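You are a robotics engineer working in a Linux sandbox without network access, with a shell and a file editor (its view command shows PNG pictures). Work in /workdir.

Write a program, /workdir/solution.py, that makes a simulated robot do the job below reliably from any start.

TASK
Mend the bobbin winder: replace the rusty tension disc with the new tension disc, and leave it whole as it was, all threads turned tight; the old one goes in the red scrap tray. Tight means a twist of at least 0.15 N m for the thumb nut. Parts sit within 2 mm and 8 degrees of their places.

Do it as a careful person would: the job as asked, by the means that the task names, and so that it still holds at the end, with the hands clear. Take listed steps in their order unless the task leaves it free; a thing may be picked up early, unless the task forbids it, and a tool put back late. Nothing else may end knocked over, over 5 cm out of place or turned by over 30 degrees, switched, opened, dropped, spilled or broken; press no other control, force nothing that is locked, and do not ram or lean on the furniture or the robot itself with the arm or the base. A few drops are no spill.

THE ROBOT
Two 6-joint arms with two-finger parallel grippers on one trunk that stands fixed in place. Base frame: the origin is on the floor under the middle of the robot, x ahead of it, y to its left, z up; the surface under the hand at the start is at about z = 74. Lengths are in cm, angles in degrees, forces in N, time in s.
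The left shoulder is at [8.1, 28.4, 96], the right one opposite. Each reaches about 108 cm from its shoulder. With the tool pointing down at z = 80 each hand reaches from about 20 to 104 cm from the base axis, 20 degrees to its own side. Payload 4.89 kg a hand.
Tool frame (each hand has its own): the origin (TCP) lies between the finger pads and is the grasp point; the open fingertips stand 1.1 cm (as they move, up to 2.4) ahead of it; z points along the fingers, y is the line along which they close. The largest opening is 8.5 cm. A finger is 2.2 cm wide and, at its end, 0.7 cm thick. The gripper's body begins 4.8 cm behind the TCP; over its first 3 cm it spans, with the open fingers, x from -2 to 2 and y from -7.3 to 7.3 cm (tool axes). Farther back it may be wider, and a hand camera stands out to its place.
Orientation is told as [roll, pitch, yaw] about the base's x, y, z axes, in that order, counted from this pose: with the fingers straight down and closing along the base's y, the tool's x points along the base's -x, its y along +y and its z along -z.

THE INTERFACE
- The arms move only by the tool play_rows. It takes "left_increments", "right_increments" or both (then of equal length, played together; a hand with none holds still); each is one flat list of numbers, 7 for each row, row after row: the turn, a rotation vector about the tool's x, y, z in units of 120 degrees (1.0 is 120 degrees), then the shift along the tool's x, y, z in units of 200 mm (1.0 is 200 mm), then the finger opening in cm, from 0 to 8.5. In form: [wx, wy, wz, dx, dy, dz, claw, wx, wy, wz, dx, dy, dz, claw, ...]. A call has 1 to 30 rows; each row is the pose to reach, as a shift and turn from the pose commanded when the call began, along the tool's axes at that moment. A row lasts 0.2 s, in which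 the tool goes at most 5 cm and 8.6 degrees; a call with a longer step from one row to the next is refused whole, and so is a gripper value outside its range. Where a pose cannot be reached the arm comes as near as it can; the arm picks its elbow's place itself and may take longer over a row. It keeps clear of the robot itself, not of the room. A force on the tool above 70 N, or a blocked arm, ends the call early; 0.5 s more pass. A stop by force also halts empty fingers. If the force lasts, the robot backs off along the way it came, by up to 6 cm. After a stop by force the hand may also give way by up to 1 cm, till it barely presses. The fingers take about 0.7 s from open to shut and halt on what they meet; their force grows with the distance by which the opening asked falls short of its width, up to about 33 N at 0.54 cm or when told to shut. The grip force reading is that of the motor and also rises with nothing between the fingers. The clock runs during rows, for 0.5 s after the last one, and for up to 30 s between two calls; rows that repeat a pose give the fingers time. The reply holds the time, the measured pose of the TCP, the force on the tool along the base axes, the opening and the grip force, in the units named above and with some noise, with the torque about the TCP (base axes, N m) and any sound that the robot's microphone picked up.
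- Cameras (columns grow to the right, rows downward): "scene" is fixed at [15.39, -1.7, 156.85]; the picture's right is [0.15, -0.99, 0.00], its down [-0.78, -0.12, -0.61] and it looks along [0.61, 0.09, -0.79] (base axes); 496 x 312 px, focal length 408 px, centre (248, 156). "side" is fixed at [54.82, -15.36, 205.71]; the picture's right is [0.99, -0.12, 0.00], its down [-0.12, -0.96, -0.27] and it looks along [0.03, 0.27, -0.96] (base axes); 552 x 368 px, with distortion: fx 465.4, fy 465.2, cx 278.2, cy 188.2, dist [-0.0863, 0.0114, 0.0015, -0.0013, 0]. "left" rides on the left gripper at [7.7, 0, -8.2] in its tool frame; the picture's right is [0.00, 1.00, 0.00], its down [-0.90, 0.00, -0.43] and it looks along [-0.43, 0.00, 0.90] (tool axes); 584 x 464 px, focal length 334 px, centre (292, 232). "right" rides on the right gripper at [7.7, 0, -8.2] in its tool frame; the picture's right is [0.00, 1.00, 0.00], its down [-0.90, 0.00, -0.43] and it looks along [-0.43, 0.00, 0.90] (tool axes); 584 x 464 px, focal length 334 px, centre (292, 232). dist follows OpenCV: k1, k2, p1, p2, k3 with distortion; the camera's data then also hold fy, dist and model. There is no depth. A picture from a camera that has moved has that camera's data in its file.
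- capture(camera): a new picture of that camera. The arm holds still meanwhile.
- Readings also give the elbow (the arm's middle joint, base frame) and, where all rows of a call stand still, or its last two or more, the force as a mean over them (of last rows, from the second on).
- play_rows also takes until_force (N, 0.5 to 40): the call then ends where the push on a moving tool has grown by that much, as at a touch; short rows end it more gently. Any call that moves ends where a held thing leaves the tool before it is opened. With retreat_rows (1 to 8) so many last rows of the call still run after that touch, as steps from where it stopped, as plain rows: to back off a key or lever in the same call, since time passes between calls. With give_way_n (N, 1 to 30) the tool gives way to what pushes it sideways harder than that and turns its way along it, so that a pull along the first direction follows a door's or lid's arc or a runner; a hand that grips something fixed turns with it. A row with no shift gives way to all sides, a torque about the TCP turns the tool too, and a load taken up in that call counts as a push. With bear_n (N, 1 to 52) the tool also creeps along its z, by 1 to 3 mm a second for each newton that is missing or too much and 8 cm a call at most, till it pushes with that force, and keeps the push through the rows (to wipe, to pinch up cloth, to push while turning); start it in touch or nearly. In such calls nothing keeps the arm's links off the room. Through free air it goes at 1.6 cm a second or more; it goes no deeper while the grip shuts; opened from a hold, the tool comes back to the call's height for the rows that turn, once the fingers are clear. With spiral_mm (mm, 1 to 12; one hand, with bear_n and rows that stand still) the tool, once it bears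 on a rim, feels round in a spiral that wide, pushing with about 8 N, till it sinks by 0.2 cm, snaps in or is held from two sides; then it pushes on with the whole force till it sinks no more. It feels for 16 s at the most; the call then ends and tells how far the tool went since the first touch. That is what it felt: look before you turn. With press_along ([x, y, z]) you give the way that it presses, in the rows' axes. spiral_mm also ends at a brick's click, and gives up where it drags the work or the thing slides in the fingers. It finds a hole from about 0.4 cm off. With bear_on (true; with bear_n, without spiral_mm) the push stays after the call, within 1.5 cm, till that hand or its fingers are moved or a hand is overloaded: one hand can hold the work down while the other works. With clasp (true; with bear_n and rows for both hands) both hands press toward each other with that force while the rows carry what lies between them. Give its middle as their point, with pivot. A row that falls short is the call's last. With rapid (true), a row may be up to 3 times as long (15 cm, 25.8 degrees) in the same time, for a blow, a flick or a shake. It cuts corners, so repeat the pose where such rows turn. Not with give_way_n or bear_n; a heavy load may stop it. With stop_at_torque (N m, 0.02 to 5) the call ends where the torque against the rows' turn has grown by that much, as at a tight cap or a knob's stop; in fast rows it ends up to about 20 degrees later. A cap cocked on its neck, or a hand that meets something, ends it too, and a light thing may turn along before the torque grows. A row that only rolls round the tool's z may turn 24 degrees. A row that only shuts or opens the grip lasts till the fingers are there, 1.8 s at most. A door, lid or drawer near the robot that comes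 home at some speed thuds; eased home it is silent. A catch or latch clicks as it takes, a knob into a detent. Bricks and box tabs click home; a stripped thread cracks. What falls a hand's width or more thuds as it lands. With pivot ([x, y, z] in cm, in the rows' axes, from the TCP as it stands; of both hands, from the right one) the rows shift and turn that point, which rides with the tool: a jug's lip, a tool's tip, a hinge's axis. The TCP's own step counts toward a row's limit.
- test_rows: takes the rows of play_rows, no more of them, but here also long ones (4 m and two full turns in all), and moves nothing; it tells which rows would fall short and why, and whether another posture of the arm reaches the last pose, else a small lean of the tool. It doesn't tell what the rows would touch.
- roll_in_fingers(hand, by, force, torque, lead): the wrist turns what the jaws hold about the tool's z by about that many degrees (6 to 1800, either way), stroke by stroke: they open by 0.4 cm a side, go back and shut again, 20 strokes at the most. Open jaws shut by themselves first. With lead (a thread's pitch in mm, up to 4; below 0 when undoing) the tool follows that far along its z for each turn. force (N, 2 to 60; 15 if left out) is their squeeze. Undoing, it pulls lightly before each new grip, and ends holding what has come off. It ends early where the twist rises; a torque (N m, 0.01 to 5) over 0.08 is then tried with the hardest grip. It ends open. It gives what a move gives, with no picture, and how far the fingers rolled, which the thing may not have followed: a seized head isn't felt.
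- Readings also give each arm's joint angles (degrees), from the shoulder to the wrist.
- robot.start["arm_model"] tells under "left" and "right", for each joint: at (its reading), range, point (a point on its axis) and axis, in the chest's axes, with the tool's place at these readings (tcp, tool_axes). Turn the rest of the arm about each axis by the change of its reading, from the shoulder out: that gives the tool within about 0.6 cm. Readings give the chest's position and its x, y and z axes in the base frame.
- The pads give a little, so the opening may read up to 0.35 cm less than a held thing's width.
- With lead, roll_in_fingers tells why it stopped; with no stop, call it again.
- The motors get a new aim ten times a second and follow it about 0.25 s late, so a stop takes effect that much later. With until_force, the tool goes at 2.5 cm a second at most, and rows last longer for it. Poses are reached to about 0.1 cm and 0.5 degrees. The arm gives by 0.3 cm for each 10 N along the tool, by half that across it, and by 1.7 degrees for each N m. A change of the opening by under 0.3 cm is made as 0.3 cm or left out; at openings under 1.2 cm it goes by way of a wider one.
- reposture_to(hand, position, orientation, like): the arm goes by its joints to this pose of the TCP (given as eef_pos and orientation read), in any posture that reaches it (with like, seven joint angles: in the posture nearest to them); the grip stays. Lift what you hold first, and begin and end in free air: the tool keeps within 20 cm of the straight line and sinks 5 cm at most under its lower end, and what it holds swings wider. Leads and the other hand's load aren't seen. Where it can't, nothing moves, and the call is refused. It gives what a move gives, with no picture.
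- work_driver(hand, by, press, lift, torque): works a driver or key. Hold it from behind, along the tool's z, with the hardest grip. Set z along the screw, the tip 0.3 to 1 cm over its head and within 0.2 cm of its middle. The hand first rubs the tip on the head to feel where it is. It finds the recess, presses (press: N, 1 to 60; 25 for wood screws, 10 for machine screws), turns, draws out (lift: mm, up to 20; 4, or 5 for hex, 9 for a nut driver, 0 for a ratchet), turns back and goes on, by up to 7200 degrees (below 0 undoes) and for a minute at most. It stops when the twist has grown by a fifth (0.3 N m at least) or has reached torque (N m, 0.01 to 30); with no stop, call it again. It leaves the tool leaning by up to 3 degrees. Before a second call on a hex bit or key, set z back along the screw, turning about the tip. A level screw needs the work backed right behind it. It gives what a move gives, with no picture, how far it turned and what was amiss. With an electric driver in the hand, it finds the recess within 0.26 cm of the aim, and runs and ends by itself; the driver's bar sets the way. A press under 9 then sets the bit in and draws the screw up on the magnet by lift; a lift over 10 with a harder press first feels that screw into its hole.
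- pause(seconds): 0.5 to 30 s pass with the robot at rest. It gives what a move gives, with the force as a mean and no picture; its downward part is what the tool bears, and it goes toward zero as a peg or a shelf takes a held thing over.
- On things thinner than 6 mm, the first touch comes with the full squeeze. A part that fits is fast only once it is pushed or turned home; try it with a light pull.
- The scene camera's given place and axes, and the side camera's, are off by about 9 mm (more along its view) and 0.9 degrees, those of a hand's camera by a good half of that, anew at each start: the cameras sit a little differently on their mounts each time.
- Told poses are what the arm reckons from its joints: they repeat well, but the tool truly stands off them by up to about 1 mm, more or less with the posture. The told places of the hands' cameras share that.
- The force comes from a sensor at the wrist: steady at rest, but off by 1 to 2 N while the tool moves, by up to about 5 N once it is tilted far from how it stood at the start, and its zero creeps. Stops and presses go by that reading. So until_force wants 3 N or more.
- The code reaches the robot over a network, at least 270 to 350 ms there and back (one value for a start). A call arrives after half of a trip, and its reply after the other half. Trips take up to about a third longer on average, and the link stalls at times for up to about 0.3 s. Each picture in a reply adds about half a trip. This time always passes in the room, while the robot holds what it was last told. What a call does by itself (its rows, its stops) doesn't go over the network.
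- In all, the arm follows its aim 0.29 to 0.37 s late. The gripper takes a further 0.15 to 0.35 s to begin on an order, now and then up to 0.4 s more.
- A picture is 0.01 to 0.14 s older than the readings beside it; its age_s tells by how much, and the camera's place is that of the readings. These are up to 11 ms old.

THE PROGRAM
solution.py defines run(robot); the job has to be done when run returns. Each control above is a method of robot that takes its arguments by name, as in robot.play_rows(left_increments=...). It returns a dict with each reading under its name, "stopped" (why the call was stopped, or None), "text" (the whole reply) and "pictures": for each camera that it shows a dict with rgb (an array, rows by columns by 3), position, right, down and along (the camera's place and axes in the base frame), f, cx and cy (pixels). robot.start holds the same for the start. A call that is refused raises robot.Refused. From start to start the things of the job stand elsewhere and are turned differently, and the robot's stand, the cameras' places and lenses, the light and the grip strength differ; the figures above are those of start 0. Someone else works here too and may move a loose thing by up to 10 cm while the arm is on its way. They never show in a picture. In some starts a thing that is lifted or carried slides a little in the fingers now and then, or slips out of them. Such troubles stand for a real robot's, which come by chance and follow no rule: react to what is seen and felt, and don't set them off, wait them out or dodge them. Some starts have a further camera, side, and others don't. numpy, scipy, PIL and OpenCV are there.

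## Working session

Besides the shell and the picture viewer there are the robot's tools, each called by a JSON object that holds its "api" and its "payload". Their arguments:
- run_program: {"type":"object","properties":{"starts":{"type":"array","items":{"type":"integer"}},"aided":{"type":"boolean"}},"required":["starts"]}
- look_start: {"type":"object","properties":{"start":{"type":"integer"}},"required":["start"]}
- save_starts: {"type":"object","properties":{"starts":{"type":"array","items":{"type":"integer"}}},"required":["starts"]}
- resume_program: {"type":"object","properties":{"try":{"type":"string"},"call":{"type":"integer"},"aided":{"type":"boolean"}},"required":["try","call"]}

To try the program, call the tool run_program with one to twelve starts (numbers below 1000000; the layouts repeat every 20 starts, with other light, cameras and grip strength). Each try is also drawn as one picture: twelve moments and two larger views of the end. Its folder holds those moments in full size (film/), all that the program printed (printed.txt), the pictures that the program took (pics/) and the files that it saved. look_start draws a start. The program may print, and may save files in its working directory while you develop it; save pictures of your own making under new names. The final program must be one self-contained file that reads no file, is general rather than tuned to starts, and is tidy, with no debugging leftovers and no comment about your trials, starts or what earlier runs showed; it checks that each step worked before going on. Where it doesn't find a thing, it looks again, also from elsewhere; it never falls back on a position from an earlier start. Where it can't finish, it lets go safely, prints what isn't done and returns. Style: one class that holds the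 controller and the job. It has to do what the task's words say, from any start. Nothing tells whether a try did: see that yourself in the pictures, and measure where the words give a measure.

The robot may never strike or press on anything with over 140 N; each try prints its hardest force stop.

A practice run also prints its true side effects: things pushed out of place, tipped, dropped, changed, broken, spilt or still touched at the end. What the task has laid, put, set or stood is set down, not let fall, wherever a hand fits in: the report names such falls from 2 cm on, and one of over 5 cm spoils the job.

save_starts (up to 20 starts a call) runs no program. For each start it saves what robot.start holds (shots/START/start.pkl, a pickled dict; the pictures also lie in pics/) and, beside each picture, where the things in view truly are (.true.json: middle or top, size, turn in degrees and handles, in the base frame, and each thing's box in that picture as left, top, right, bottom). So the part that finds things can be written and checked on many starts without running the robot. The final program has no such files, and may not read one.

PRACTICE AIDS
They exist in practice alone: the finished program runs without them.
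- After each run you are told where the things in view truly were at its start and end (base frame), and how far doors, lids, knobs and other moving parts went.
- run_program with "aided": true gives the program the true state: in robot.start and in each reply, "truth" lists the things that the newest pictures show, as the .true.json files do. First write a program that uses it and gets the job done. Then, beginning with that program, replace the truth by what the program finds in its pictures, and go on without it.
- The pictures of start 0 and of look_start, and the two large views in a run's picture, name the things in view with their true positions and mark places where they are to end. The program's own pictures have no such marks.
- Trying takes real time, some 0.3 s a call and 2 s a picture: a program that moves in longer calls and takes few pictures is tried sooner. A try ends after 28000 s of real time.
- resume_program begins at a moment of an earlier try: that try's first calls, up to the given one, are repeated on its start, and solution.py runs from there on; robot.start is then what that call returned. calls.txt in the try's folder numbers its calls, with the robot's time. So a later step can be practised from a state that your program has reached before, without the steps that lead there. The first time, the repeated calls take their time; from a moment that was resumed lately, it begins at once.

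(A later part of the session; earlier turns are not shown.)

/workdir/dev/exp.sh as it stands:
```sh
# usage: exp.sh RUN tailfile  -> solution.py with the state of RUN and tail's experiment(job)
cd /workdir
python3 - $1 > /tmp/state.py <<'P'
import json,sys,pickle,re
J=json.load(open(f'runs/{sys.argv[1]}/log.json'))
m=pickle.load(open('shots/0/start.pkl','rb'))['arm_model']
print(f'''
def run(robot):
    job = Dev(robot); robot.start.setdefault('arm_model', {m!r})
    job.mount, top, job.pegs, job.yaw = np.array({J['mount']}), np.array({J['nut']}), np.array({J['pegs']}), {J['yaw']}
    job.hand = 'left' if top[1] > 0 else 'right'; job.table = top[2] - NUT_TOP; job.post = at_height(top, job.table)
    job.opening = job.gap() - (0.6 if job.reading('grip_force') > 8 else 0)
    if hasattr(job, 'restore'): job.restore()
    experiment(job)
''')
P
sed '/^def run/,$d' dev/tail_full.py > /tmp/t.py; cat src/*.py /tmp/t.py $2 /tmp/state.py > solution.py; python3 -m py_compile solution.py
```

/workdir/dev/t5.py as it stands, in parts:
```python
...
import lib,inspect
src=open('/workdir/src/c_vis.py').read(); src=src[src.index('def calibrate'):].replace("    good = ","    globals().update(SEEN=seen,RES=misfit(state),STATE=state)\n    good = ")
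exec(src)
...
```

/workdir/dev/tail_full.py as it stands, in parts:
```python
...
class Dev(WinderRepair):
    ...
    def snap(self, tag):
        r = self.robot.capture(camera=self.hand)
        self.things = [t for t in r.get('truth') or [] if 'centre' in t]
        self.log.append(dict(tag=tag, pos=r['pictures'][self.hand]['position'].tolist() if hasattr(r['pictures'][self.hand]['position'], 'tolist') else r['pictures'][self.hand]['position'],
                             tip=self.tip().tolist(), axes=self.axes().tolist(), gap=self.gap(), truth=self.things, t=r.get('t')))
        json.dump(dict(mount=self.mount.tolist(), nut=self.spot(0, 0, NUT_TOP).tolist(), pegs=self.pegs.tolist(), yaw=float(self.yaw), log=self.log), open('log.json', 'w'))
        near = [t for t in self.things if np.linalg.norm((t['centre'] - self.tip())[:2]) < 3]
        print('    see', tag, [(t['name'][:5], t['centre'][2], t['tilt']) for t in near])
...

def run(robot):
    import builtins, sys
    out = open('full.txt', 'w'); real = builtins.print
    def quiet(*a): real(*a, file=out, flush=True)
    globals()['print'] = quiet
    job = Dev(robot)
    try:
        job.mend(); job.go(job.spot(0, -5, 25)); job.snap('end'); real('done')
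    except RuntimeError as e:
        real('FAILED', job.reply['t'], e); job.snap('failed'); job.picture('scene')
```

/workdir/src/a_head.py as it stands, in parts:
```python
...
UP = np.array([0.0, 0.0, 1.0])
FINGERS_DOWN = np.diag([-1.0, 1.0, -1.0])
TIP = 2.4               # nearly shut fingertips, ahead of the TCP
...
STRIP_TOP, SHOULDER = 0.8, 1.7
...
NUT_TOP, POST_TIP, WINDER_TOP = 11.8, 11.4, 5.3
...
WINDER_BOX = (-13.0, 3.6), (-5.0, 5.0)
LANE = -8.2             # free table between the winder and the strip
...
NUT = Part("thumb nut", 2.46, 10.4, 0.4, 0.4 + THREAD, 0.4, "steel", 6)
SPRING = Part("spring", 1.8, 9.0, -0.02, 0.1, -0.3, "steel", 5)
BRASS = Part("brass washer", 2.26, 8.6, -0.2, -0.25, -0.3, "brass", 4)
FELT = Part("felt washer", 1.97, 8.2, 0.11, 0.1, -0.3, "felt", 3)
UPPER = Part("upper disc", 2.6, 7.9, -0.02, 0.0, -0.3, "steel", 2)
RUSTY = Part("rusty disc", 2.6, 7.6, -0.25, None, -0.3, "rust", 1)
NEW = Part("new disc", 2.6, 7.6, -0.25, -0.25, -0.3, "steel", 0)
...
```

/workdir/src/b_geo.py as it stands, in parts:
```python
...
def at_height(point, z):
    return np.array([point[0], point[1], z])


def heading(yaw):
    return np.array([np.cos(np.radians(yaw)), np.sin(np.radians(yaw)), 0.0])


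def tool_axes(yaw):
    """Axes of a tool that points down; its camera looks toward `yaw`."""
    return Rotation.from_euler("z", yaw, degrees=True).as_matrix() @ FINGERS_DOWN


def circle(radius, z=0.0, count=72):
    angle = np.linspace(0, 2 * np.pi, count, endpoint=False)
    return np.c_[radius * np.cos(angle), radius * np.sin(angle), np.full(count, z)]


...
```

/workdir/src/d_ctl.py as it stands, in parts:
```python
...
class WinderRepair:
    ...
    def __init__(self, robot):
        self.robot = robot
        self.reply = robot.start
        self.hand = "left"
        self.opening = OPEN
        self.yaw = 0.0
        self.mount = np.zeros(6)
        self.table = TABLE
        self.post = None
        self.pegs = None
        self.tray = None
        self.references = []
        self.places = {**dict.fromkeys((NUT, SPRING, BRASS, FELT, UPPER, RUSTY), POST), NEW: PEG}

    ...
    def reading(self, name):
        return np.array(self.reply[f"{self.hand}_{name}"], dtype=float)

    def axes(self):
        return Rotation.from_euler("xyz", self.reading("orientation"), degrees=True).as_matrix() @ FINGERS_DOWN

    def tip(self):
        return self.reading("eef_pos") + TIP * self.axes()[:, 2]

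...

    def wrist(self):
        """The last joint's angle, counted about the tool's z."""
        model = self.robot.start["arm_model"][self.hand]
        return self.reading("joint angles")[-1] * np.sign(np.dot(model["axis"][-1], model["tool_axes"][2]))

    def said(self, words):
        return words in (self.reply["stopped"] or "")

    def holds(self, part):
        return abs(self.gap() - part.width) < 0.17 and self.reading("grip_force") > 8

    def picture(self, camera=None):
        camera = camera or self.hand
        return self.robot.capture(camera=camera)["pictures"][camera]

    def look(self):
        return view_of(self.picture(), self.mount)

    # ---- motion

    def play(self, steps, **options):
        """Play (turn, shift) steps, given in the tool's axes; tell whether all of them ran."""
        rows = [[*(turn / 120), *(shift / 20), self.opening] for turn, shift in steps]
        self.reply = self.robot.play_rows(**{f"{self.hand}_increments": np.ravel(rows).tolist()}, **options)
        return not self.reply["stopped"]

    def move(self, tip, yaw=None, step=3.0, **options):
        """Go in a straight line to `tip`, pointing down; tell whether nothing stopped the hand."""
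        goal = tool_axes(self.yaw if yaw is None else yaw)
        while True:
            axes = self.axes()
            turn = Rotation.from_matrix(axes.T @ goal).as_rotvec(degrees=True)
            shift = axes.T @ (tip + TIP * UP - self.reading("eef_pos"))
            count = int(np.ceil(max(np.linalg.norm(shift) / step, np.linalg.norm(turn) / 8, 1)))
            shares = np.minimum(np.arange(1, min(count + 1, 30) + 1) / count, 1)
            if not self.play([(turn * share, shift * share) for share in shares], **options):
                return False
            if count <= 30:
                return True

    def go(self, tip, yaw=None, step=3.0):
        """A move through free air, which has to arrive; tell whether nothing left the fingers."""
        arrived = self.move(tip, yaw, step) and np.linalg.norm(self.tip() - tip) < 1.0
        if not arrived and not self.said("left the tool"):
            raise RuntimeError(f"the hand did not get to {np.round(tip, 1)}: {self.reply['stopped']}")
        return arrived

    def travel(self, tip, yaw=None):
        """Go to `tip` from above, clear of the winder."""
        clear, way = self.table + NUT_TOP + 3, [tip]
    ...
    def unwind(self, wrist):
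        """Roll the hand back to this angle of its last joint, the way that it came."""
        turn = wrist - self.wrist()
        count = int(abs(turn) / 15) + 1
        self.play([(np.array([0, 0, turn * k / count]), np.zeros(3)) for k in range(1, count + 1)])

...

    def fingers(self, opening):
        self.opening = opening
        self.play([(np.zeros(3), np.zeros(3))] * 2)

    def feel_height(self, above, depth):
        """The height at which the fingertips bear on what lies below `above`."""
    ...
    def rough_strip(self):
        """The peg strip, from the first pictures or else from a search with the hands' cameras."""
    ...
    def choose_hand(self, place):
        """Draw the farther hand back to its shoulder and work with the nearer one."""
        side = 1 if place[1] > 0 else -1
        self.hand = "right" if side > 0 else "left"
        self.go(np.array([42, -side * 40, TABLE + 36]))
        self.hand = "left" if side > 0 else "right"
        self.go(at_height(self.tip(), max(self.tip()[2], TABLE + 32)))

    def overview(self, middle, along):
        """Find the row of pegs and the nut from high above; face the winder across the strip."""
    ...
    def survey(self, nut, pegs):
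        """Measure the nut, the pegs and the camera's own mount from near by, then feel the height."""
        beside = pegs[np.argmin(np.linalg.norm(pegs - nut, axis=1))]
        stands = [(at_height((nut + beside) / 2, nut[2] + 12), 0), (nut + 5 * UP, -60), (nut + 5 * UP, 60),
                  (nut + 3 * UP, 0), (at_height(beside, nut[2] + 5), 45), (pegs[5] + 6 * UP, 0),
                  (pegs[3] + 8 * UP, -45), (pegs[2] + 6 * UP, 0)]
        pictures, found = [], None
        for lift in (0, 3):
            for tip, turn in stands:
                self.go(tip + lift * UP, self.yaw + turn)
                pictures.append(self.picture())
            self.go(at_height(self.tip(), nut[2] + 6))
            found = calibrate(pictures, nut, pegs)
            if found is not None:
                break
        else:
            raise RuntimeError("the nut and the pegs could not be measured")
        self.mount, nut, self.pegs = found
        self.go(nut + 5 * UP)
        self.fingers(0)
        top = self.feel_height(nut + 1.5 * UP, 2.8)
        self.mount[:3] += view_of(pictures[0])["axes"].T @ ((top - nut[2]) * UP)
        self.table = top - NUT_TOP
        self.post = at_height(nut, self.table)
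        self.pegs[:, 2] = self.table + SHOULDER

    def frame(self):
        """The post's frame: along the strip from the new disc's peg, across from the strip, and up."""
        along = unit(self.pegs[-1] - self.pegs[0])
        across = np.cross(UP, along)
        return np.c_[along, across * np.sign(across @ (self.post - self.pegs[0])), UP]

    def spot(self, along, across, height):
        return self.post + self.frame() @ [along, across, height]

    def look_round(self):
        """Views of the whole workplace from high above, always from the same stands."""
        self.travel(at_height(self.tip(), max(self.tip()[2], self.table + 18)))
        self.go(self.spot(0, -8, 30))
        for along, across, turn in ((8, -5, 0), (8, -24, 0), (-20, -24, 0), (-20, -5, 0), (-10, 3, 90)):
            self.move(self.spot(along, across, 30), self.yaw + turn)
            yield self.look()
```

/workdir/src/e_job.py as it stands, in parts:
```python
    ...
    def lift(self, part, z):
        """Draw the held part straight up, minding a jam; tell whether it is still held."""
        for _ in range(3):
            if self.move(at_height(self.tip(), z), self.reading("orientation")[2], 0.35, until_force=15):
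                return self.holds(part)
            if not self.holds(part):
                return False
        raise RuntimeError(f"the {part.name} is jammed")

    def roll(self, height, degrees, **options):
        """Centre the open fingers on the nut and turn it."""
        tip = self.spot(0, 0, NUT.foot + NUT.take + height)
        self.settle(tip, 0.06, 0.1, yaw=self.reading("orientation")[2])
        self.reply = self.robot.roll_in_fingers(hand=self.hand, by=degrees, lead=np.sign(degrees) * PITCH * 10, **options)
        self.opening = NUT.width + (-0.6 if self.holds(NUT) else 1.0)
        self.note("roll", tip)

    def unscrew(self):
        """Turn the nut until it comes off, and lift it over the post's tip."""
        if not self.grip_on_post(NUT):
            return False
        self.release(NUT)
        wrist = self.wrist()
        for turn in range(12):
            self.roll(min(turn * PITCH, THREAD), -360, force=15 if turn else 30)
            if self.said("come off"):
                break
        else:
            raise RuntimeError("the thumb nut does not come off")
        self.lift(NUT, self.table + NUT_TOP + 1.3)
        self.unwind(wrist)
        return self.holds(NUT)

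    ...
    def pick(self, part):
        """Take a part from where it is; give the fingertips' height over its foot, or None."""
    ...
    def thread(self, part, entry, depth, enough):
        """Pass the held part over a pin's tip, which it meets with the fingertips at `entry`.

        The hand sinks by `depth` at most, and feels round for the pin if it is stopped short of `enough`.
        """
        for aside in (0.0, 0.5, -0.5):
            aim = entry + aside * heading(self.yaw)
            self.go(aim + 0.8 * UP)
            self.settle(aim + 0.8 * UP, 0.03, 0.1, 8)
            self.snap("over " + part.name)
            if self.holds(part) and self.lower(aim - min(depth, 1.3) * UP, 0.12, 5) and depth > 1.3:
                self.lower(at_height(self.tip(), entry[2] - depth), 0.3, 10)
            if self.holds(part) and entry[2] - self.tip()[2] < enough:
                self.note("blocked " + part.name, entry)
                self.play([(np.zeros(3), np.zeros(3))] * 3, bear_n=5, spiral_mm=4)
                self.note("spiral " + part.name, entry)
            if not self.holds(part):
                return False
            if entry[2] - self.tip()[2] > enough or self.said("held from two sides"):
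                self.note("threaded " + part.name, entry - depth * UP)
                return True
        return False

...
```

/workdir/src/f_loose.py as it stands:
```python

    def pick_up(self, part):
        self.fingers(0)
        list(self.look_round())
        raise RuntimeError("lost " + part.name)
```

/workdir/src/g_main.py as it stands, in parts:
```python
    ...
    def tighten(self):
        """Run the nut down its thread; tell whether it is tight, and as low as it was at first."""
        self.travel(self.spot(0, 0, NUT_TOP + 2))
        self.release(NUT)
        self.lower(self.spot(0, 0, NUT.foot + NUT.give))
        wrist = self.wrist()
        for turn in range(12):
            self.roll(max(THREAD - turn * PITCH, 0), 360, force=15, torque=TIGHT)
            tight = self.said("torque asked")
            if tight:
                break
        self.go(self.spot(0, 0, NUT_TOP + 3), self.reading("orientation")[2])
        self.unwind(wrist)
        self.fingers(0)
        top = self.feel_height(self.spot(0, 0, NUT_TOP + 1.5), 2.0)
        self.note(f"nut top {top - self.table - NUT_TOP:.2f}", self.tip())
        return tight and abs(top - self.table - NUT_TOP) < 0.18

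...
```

View /workdir/v/a.png

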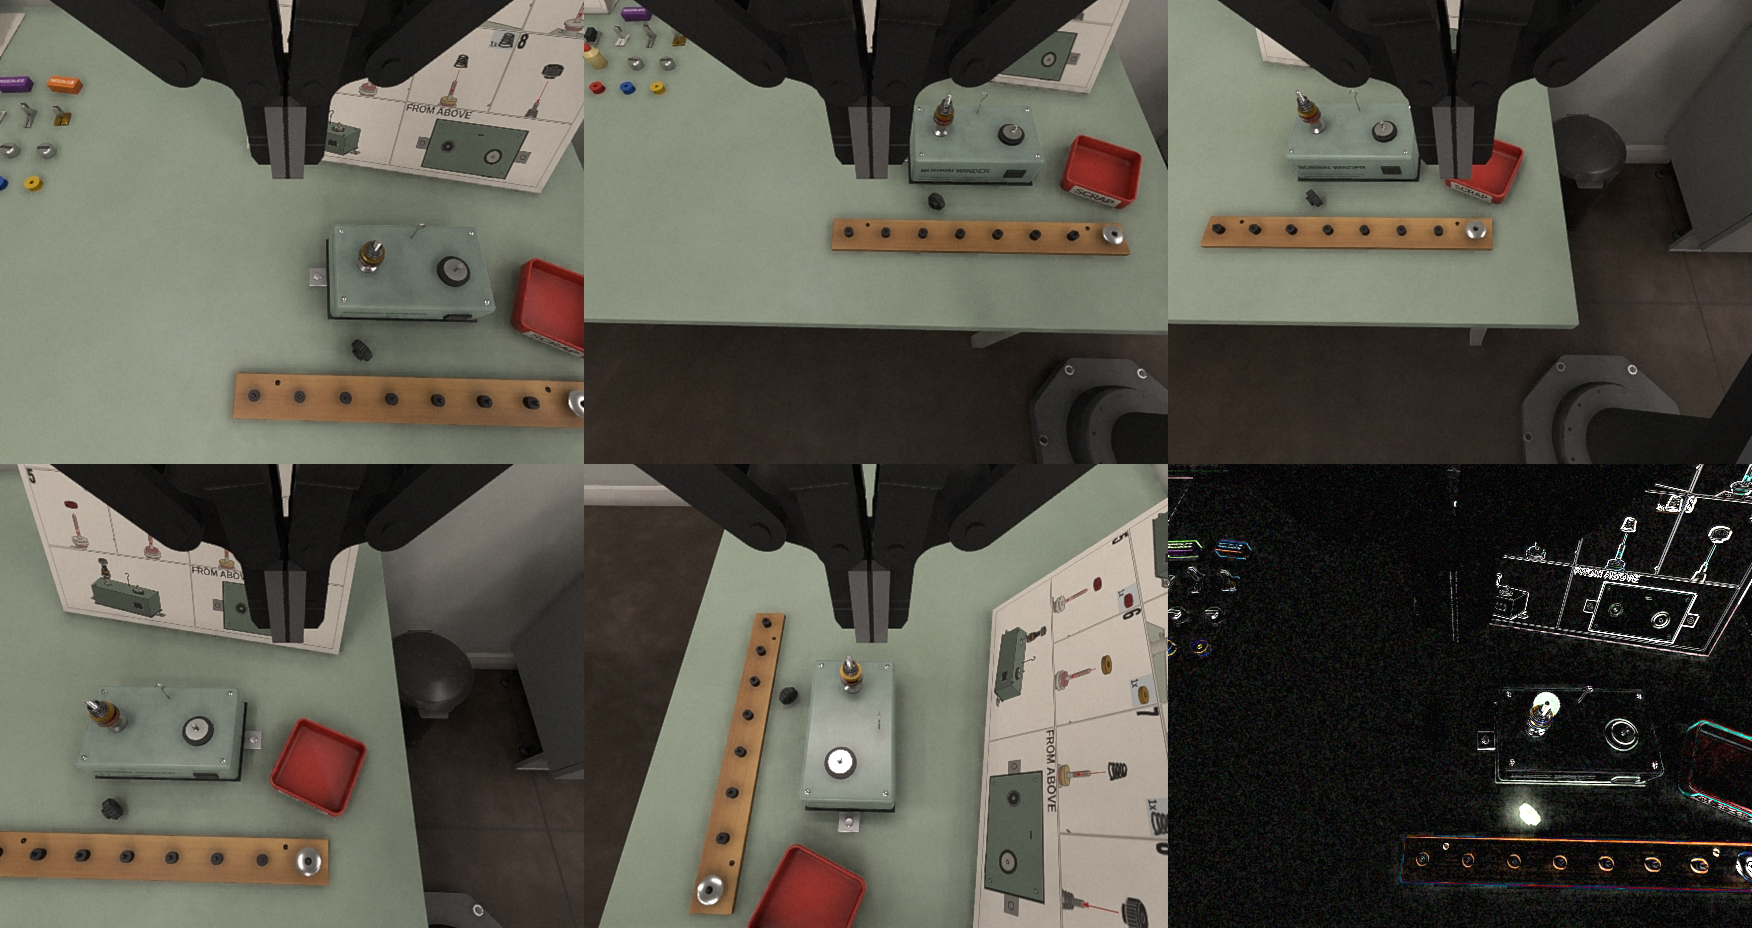

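```bash
cd /workdir; python3 - <<'E'
p='src/b_geo.py'; s=open(p).read()
a=s.index("def tool_axes("); b=s.index("def circle(")
s=s[:a]+'''def bearing(vector):
    return np.degrees(np.arctan2(vector[1], vector[0]))


def tool_axes(angles):
    """The tool's axes at [roll, pitch, yaw]. Its camera looks toward the yaw; a pitch raises the camera."""
    return Rotation.from_euler("xyz", angles, degrees=True).as_matrix() @ FINGERS_DOWN


'''+s[b:]
open(p,'w').write(s)
import re
for p in ('src/c_vis.py','src/d_ctl.py'):
    s=open(p).read()
    s=re.sub(r"np\.degrees\(np\.arctan2\((\w+)\[1\], \1\[0\]\)\)",r"bearing(\1)",s)
    open(p,'w').write(s)
p='src/d_ctl.py'; s=open(p).read()
s=s.replace('''    def axes(self):
        return Rotation.from_euler("xyz", self.reading("orientation"), degrees=True).as_matrix() @ FINGERS_DOWN
''','''    def angles(self):
        """Roll, pitch and yaw; the yaw runs on past half a turn, as the wrist does."""
        model = self.robot.start["arm_model"][self.hand]
        sense = -np.sign(np.dot(model["axis"][-1], model["tool_axes"][2]))
        roll, pitch, yaw = self.reading("orientation")
        return np.array([roll, pitch, yaw + 360 * round((sense * self.reading("joint angles")[-1] - yaw) / 360)])

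    def axes(self):
        return tool_axes(self.angles())
''')
a=s.index("    def wrist("); b=s.index("    def said(")
s=s[:a]+s[b:]
a=s.index("    def move("); b=s.index("    def fingers(")
s=s[:a]+'''    def move(self, tip, step=3.0, **options):
        """Go in a straight line to `tip` and to the stance; tell whether nothing stopped the hand."""
        goal = np.array([0.0, self.pitch, self.yaw])
        while True:
            start, angles, axes = self.tip(), self.angles(), self.axes()
            count = int(np.ceil(max(np.linalg.norm(tip - start) / step, np.linalg.norm(goal - angles) / 8, 1)))
            steps = []
            for share in np.minimum(np.arange(1, min(count + 1, 20) + 1) / count, 1):
                turned = tool_axes(angles + share * (goal - angles))
                shift = share * (tip - start) - TIP * (turned[:, 2] - axes[:, 2])
                steps.append((Rotation.from_matrix(axes.T @ turned).as_rotvec(degrees=True), axes.T @ shift))
            if not self.play(steps, **options):
                return False
            if count <= 20:
                return True

    def go(self, tip, step=3.0):
        """A move through free air, which has to arrive; tell whether nothing left the fingers."""
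        arrived = self.move(tip, step) and np.linalg.norm(self.tip() - tip) < 1.0
        if not arrived and not self.said("left the tool"):
            raise RuntimeError(f"the hand did not get to {np.round(tip, 1)}: {self.reply['stopped']}")
        return arrived

    def travel(self, tip, yaw=None, pitch=0.0):
        """Go to `tip` from above, clear of the winder, and take a new stance on the way."""
        yaw = self.facing if yaw is None else yaw
        clear = self.table + NUT_TOP + 3
        if np.linalg.norm((self.tip() - tip)[:2]) < 0.8 and (yaw, pitch) == (self.yaw, self.pitch):
            return self.go(tip)
        if self.tip()[2] < clear - 0.5 and not self.go(at_height(self.tip(), clear)):
            return False
        self.yaw, self.pitch = yaw, pitch
        return self.go(at_height(tip, max(clear, tip[2]))) and (tip[2] >= clear or self.go(tip))

    def lower(self, tip, step=0.25, force=4):
        """Sink gently to `tip`, past mere brushes; tell whether the hand got there."""
        while True:
            height = self.tip()[2]
            if self.move(tip, step, until_force=force) or self.tip()[2] < tip[2] + 0.1:
                return True
            if self.tip()[2] > height - 0.08:
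                return False

    def settle(self, tip, across=0.04, height=0.06, tries=6):
        """Repeat a small move until the readings say that the fingertips are there."""
        for _ in range(tries):
            error, lean = self.tip() - tip, self.angles()[:2] - [0, self.pitch]
            if np.linalg.norm(error[:2]) <= across and abs(error[2]) <= height and np.linalg.norm(lean) < 0.6:
                return
            self.move(tip)

'''+s[b:]
s=s.replace("        self.yaw = 0.0\n","        self.yaw = self.pitch = 0.0     # the stance that moves keep\n        self.facing = 0.0               # the yaw for work, toward the winder across the strip\n")
s=s.replace("self.yaw = np.clip(bearing(toward), -110, 110)","self.yaw = self.facing = np.clip(bearing(toward), -110, 110)")
s=s.replace("                self.go(tip + lift * UP, self.yaw + turn)\n","                self.yaw = self.facing + turn\n                self.go(tip + lift * UP)\n")
s=s.replace('''        self.travel(at_height(self.tip(), max(self.tip()[2], self.table + 18)))
        self.go(self.spot(0, -8, 30))
        for along, across, turn in ((8, -5, 0), (8, -24, 0), (-20, -24, 0), (-20, -5, 0), (-10, 3, 90)):
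            self.move(self.spot(along, across, 30), self.yaw + turn)
            yield self.look()
''','''        self.travel(self.spot(0, LANE, 20))
        for along, across, turn in ((-20, -15, 0), (-20, -2, 0), (-12, 3, 90), (12, -2, 0), (12, -15, 0)):
            self.yaw = self.facing + turn
            self.move(self.spot(along, across, 30))
            yield self.look()
''')
open(p,'w').write(s)
p='src/e_job.py'; s=open(p).read()
s=s.replace('self.move(at_height(self.tip(), z), self.reading("orientation")[2], 0.35, until_force=15)','self.move(at_height(self.tip(), z), 0.35, until_force=15)')
s=s.replace('''0.06, 0.1, yaw=self.reading("orientation")[2])''','''0.06, 0.1)''')
s=s.replace('''        self.opening = NUT.width + (-0.6''','''        self.yaw = self.angles()[2]
        self.opening = NUT.width + (-0.6''')
s=s.replace("        wrist = self.wrist()\n","")
s=s.replace('''        self.lift(NUT, self.table + NUT_TOP + 1.3)
        self.unwind(wrist)
        return self.holds(NUT)''','''        if not self.lift(NUT, self.table + POST_TIP + 1.0 + NUT.take):
            return False
        self.yaw = self.facing
        return self.go(self.tip())''')
s=s.replace("aside * heading(self.yaw)","aside * heading(self.yaw)")
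open(p,'w').write(s)
p='src/g_main.py'; s=open(p).read()
s=s.replace("        wrist = self.wrist()\n","").replace('''        self.go(self.spot(0, 0, NUT_TOP + 3), self.reading("orientation")[2])
        self.unwind(wrist)
''','''        self.travel(self.spot(0, 0, NUT_TOP + 3))
''')
open(p,'w').write(s)
open('src/f_loose.py','w').write('''
    # ---- parts that have slipped from the fingers

    def surface(self, points):
        """The points, brought to the height of the table, the strip or the winder's top."""
        local = (points - self.post) @ self.frame()
        ends = (self.pegs[[0, -1]] - self.post) @ self.frame()
        strip = (ends[0, 0] - 2.4, ends[1, 0] + 2.4), (ends[0, 1] - 2.2, ends[0, 1] + 2.2)
        height = np.zeros(local.shape[:-1])
        for box, top in ((strip, STRIP_TOP), (WINDER_BOX, WINDER_TOP)):
            low, high = np.transpose(box)
            height[np.all((local[..., :2] > low) & (local[..., :2] < high), axis=-1)] = top
        return points + (height - local[..., 2])[..., None] * UP

    def close_views(self, place):
        """Views of a place from three sides, as near as the winder lets the hand come."""
        views = []
        for turn in (-70, 0, 70):
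            stand = place - 1.5 * heading(self.facing + turn)
            along, across, _ = (stand - self.post) @ self.frame()
            free = not (WINDER_BOX[0][0] - 4 < along < WINDER_BOX[0][1] + 4 and across > LANE + 1) and across < 4
            self.travel(self.spot(along, min(across, 4), 7 if free else NUT_TOP + 2), self.facing + turn)
            views.append(self.look())
        return views

    def pick_up(self, part):
        raise RuntimeError("lost " + part.name)
''')
p='dev/exp.sh'; s=open(p).read()
s=s.replace("    job.opening =","    job.facing = job.yaw\n    job.opening =")
open(p,'w').write(s)
p='dev/tail_full.py'; s=open(p).read()
s=s.replace("yaw=float(self.yaw)","yaw=float(self.facing)")
open(p,'w').write(s)
t=s[:s.index("def run(")]
open('dev/tail_drop.py','w').write(t+'''
    def picture(self, camera=None):
        r = self.robot.capture(camera=camera or self.hand)
        self.seen = getattr(self, 'seen', []) + [t for t in r.get('truth') or [] if 'centre' in t]
        return r['pictures'][camera or self.hand]

def run(robot):
    import pickle, builtins
    out = open('full.txt', 'w'); real = builtins.print
    globals()['print'] = lambda *a: real(*a, file=out, flush=True)
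    job = Dev(robot)
    middle, along = job.rough_strip(); job.choose_hand(middle); job.survey(*job.overview(middle, along))
    refs = list(job.look_round()); job.snap('start')
    rng = np.random.default_rng(int(abs(job.mount[0]) * 1e6))
    zones = [(10, 0), (18, -6), (12, -7), (22, -16), (-2, -8), (-10, -8), (-3, -2), (-5, -19), (-12, -13), (4, -13), (0, 6)]
    zones = [zones[k] for k in rng.permutation(len(zones))]
    for n, part in enumerate((NUT, SPRING, BRASS, FELT, UPPER, RUSTY, NEW)):
        if job.pick(part) is None: continue
        a, c = zones[n]
        h = job.surface(job.spot(a, c, 0))[2] - job.table + rng.uniform(3.5, 7)
        pitch = rng.choice([0, 35, 50]) if a >= 10 and c < -3 else 0
        if abs(c) < 7 and a < 5: h = 13
        job.travel(job.spot(a, c, h + (4 if pitch else 0)), job.facing + (135 if pitch else 0), pitch)
        job.fingers(4.5); job.travel(job.spot(0, LANE, 18)); job.fingers(0)
        job.seen = []
        now = list(job.look_round())
        key = {NUT: 'thumb', SPRING: 'spring', BRASS: 'brass', FELT: 'felt', UPPER: 'tension disc', RUSTY: 'rusty', NEW: 'tension disc'}[part]
        c = [t for t in job.seen if key in t['name'] and (part is RUSTY or 'rusty' not in t['name']) and np.linalg.norm((t['centre'] - job.post)[:2]) > 1]
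        c = [t for t in c if part is not UPPER or np.linalg.norm((t['centre'] - job.pegs[0])[:2]) > .5]
        c = [t for t in c if part is not NEW or t['centre'] != upper]
        t = min(c, key=lambda t: np.linalg.norm(t['centre'] - job.spot(*zones[n], 0)), default=None)
        if part is UPPER: upper = t and t['centre']
        views = job.close_views(np.array(t['centre'])) if t and t['centre'][2] > 70 else None
        real(part.name, zones[n], pitch, t and (((t['centre'] - job.post) @ job.frame()).round(1).tolist(), t['tilt']))
        pickle.dump(dict(part=part.name, refs=refs, now=now, views=views, truth=t, post=job.post, pegs=job.pegs, facing=job.facing), open(f'drop{n}.pkl', 'wb'))
        refs = now
    job.travel(job.spot(-4, -2, 14)); real('winder', job.feel_height(job.spot(-4, -2.5, 7.5), 4) - job.table)
''')
E
sh dev/build.sh dev/tail_drop.py; grep -n "self.yaw" src/*.py | cut -c1-140
```

```text
src/d_ctl.py:13:        self.yaw = self.pitch = 0.0     # the stance that moves keep
src/d_ctl.py:67:        goal = np.array([0.0, self.pitch, self.yaw])
src/d_ctl.py:92:        if np.linalg.norm((self.tip() - tip)[:2]) < 0.8 and (yaw, pitch) == (self.yaw, self.pitch):
src/d_ctl.py:96:        self.yaw, self.pitch = yaw, pitch
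src/d_ctl.py:167:            self.yaw = self.facing = np.clip(bearing(toward), -110, 110)
src/d_ctl.py:190:                self.yaw = self.facing + turn
src/d_ctl.py:221:            self.yaw = self.facing + turn
src/e_job.py:57:        self.yaw = self.angles()[2]
src/e_job.py:74:        self.yaw = self.facing
src/e_job.py:122:            aim = entry + aside * heading(self.yaw)
```

{"api": "run_program", "payload": {"starts": [17,18,22,24,27,32], "aided": true}}

```text
start 17: the program ran to its end; ended at 912 s after 375 calls; force stops 0; side effects: mend disc old was dropped, not set down; picture: runs/016_start17/film.png
truly, at the start (base frame, cm): tension disc middle [45.0, 1.9, 75.9], turned -135.0 degrees; tension disc middle [69.9, 7.6, 82.0], turned -135.0 degrees; brass washer middle [69.9, 7.6, 82.8], turned -135.0 degrees; tension spring middle [69.9, 7.6, 83.7], turned -135.0 degrees; thumb nut middle [69.9, 7.6, 85.1], turned -135.0 degrees; rusty tension disc middle [69.9, 7.6, 81.7], turned -135.0 degrees; red scrap tray top [52.2, -11.1, 74.4], turned -47.0 degrees; scrap tray middle [52.2, -11.1, 75.2], turned -137.0 degrees; winder leaflet middle [85.8, -8.5, 87.3], turned -133.0 degrees
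truly, at the end (base frame, cm): felt washer middle [69.8, 7.6, 81.4], turned -135.0 degrees; tension disc middle [75.4, 10.6, 74.4], turned 15.0 degrees; tension disc middle [57.0, 6.1, 74.1], turned -130.0 degrees; felt washer middle [76.7, 14.5, 74.2], turned -136.0 degrees; brass washer middle [74.6, -3.9, 74.2], turned 76.0 degrees; tension spring middle [67.7, 7.5, 80.0], turned -135.0 degrees; thumb nut middle [70.8, 18.7, 74.7], turned 7.0 degrees; rusty tension disc middle [78.2, 25.8, 74.2], turned -1.0 degrees; red scrap tray top [52.2, -11.1, 74.4], turned -47.0 degrees; scrap tray middle [52.2, -11.1, 75.2], turned -137.0 degrees; winder leaflet middle [85.8, -8.5, 87.3], turned -133.0 degrees
thumb nut (4, -13) 0 ([8.6, -7.2, 0.7], 180)
spring (-3, -2) 0 ([-1.5, -1.5, 6.0], 0)
brass washer (0, 6) 0 ([-4.7, 11.4, 0.2], 0)
felt washer (10, 0) 0 ([9.8, -0.1, 0.2], 0)
upper disc (-10, -8) 0 ([-10.0, -8.1, 0.1], 0)
rusty disc (18, -6) 35 ([18.9, -7.0, 0.2], 180)
new disc (12, -7) 50 ([6.1, 1.8, 0.4], 171)
winder 5.309989033803504

start 18: the program ran to its end; ended at 847 s after 359 calls; force stops 0; side effects: none; picture: runs/016_start18/film.png
truly, at the start (base frame, cm): tension disc middle [55.6, 12.5, 75.9], turned -135.0 degrees; tension disc middle [80.5, 18.2, 82.0], turned -135.0 degrees; brass washer middle [80.5, 18.2, 82.8], turned -135.0 degrees; tension spring middle [80.5, 18.2, 83.7], turned -135.0 degrees; thumb nut middle [80.5, 18.2, 85.1], turned -135.0 degrees; rusty tension disc middle [80.5, 18.2, 81.7], turned -135.0 degrees; red scrap tray top [62.4, 3.4, 74.4], turned -35.0 degrees; scrap tray middle [62.4, 3.4, 75.2], turned -125.0 degrees
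truly, at the end (base frame, cm): 
thumb nut (12, -7) 35 ([14.6, -8.5, 0.7], 0)
spring (18, -6) 0 ([17.2, -6.0, 0.7], 0)
brass washer (0, 6) 0 ([-0.4, 12.1, 0.2], 180)
felt washer (-12, -13) 0 ([-12.0, -9.9, 0.2], 180)
upper disc (-2, -8) 0 ([-2.0, -8.0, 0.1], 0)
rusty disc (-10, -8) 0 None
winder 5.369967101443933

start 22: the program ran to its end; ended at 881 s after 412 calls; force stops 0; side effects: mend disc old was dropped, not set down; picture: runs/016_start22/film.png
truly, at the start (base frame, cm): tension disc middle [38.2, -20.5, 75.9], turned 180.0 degrees; tension disc middle [59.8, -34.0, 82.0], turned 180.0 degrees; brass washer middle [59.8, -34.0, 82.8], turned 180.0 degrees; tension spring middle [59.8, -34.0, 83.7], turned 180.0 degrees; thumb nut middle [59.8, -34.0, 85.1], turned 180.0 degrees; rusty tension disc middle [59.8, -34.0, 81.7], turned 180.0 degrees; red scrap tray top [33.3, -37.9, 74.4], turned -79.0 degrees; winder leaflet middle [58.5, -60.7, 87.3], turned 176.0 degrees; scrap tray middle [33.3, -37.9, 75.2], turned -169.0 degrees
truly, at the end (base frame, cm): felt washer middle [59.7, -34.0, 81.4], turned -180.0 degrees; tension disc middle [71.1, -27.1, 74.1], turned 30.0 degrees; tension disc middle [56.7, -32.1, 79.4], turned 180.0 degrees; felt washer middle [63.8, -21.1, 75.0], turned -180.0 degrees; brass washer middle [77.6, -18.1, 74.2], turned 180.0 degrees; tension spring middle [48.5, -24.6, 74.7], turned 148.0 degrees; thumb nut middle [50.0, -26.1, 74.7], turned 180.0 degrees; rusty tension disc middle [40.5, -46.5, 74.2], turned 165.0 degrees; red scrap tray top [33.3, -37.9, 74.4], turned -79.0 degrees; scrap tray middle [33.3, -37.9, 75.2], turned -169.0 degrees; winder leaflet middle [58.5,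 -60.7, 87.3], turned 176.0 degrees
thumb nut (-10, -8) 0 ([-9.8, -8.0, 0.7], 0)
spring (-12, -13) 0 ([-11.3, -9.5, 0.7], 0)
brass washer (22, -16) 0 ([17.8, -16.0, 0.2], 0)
felt washer (4, -13) 0 ([4.0, -13.0, 1.0], 0)
upper disc (-3, -2) 0 ([-3.1, -2.0, 5.4], 0)
rusty disc (0, 6) 0 ([-19.3, 12.4, 0.2], 180)
new disc (12, -7) 0 ([11.3, -7.0, 0.1], 0)
winder 5.610029243019909

start 24: the program ran to its end; ended at 745 s after 304 calls; force stops 0; side effects: none; picture: runs/016_start24/film.png
truly, at the start (base frame, cm): tension disc middle [45.0, 1.9, 75.9], turned -135.0 degrees; tension disc middle [69.9, 7.6, 82.0], turned -135.0 degrees; brass washer middle [69.9, 7.6, 82.8], turned -135.0 degrees; tension spring middle [69.9, 7.6, 83.7], turned -135.0 degrees; thumb nut middle [69.9, 7.6, 85.1], turned -135.0 degrees; rusty tension disc middle [69.9, 7.6, 81.7], turned -135.0 degrees; red scrap tray top [52.7, -9.9, 74.4], turned -39.0 degrees; scrap tray middle [52.7, -9.9, 75.2], turned -129.0 degrees; winder leaflet middle [83.4, -6.8, 87.3], turned -137.0 degrees
truly, at the end (base frame, cm): 
thumb nut (22, -16) 0 None
spring (-2, -8) 0 None
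brass washer (-12, -13) 0 None
felt washer (12, -7) 0 None
upper disc (0, 6) 0 None
rusty disc (-10, -8) 0 None
new disc (4, -13) 0 None
winder 5.329989033786816

start 27: the program ran to its end; ended at 754 s after 313 calls; force stops 0; side effects: none; picture: runs/016_start27/film.png
truly, at the start (base frame, cm): tension disc middle [45.0, 1.9, 75.9], turned -135.0 degrees; tension disc middle [69.9, 7.6, 82.0], turned -135.0 degrees; brass washer middle [69.9, 7.6, 82.8], turned -135.0 degrees; tension spring middle [69.9, 7.6, 83.7], turned -135.0 degrees; thumb nut middle [69.9, 7.6, 85.1], turned -135.0 degrees; rusty tension disc middle [69.9, 7.6, 81.7], turned -135.0 degrees; red scrap tray top [49.7, -8.8, 74.4], turned -56.0 degrees; winder leaflet middle [75.0, -12.9, 87.3], turned -133.0 degrees; scrap tray middle [49.7, -8.8, 75.2], turned -146.0 degrees
truly, at the end (base frame, cm): 
thumb nut (-5, -19) 0 None
spring (-12, -13) 0 None
brass washer (10, 0) 0 None
felt washer (-2, -8) 0 None
upper disc (-10, -8) 0 None
rusty disc (-3, -2) 0 None
new disc (4, -13) 0 None
winder 5.359999999999999

start 32: the program ran to its end; ended at 757 s after 311 calls; force stops 0; side effects: mend spring on the floor; mend disc old was dropped, not set down; picture: runs/016_start32/film.png
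truly, at the start (base frame, cm): tension disc middle [48.2, -25.5, 75.9], turned 180.0 degrees; tension disc middle [69.8, -39.0, 82.0], turned 180.0 degrees; felt washer middle [69.8, -39.0, 82.4], turned 180.0 degrees; brass washer middle [69.8, -39.0, 82.8], turned 180.0 degrees; tension spring middle [69.8, -39.0, 83.7], turned 180.0 degrees; thumb nut middle [69.8, -39.0, 85.1], turned 180.0 degrees; rusty tension disc middle [69.8, -39.0, 81.7], turned 180.0 degrees; red scrap tray top [46.6, -36.8, 74.4], turned -106.0 degrees; scrap tray middle [46.6, -36.8, 75.2], turned 164.0 degrees; winder leaflet middle [62.8, -64.5, 87.3], turned 161.0 degrees
truly, at the end (base frame, cm): 
thumb nut (4, -13) 0 ([10.8, -10.2, 0.9], 13)
spring (22, -16) 50 ([-36.8, -31.7, -73.2], 0)
brass washer (10, 0) 0 ([11.6, 1.9, 5.6], 0)
felt washer (-12, -13) 0 ([-11.8, -10.5, 1.1], 90)
upper disc (-5, -19) 0 ([-5.0, -19.1, 0.2], 0)
rusty disc (0, 6) 0 None
winder 5.3399817230151285
```

```bash
cd /workdir; ls; ls src dev; wc -l src/*.py dev/*.py
```

```text
__pycache__
dev
pics
runs
shots
solution.py
src
start0
v
dev:
ba.py
base.py
build.sh
e_job_v1.txt
ev.sh
exp.sh
lib.py
pr.sh
sheet.py
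t1.py
t10.py
t11.py
t2.py
t3.py
t4.py
t5.py
t6.py
t7.py
t8.py
t9.py
tail_drop.py
tail_full.py
tail_survey.py
x1.py

src:
a_head.py
b_geo.py
c_vis.py
d_ctl.py
e_job.py
f_loose.py
g_main.py
   54 src/a_head.py
   77 src/b_geo.py
  186 src/c_vis.py
  223 src/d_ctl.py
  194 src/e_job.py
   27 src/f_loose.py
   64 src/g_main.py
   46 dev/ba.py
   67 dev/base.py
   24 dev/lib.py
   24 dev/sheet.py
   26 dev/t1.py
   27 dev/t10.py
    6 dev/t11.py
   29 dev/t2.py
   17 dev/t3.py
   12 dev/t4.py
   10 dev/t5.py
   13 dev/t6.py
   10 dev/t7.py
   15 dev/t8.py
   22 dev/t9.py
   63 dev/tail_drop.py
   36 dev/tail_full.py
   19 dev/tail_survey.py
   14 dev/x1.py
 1305 total
```

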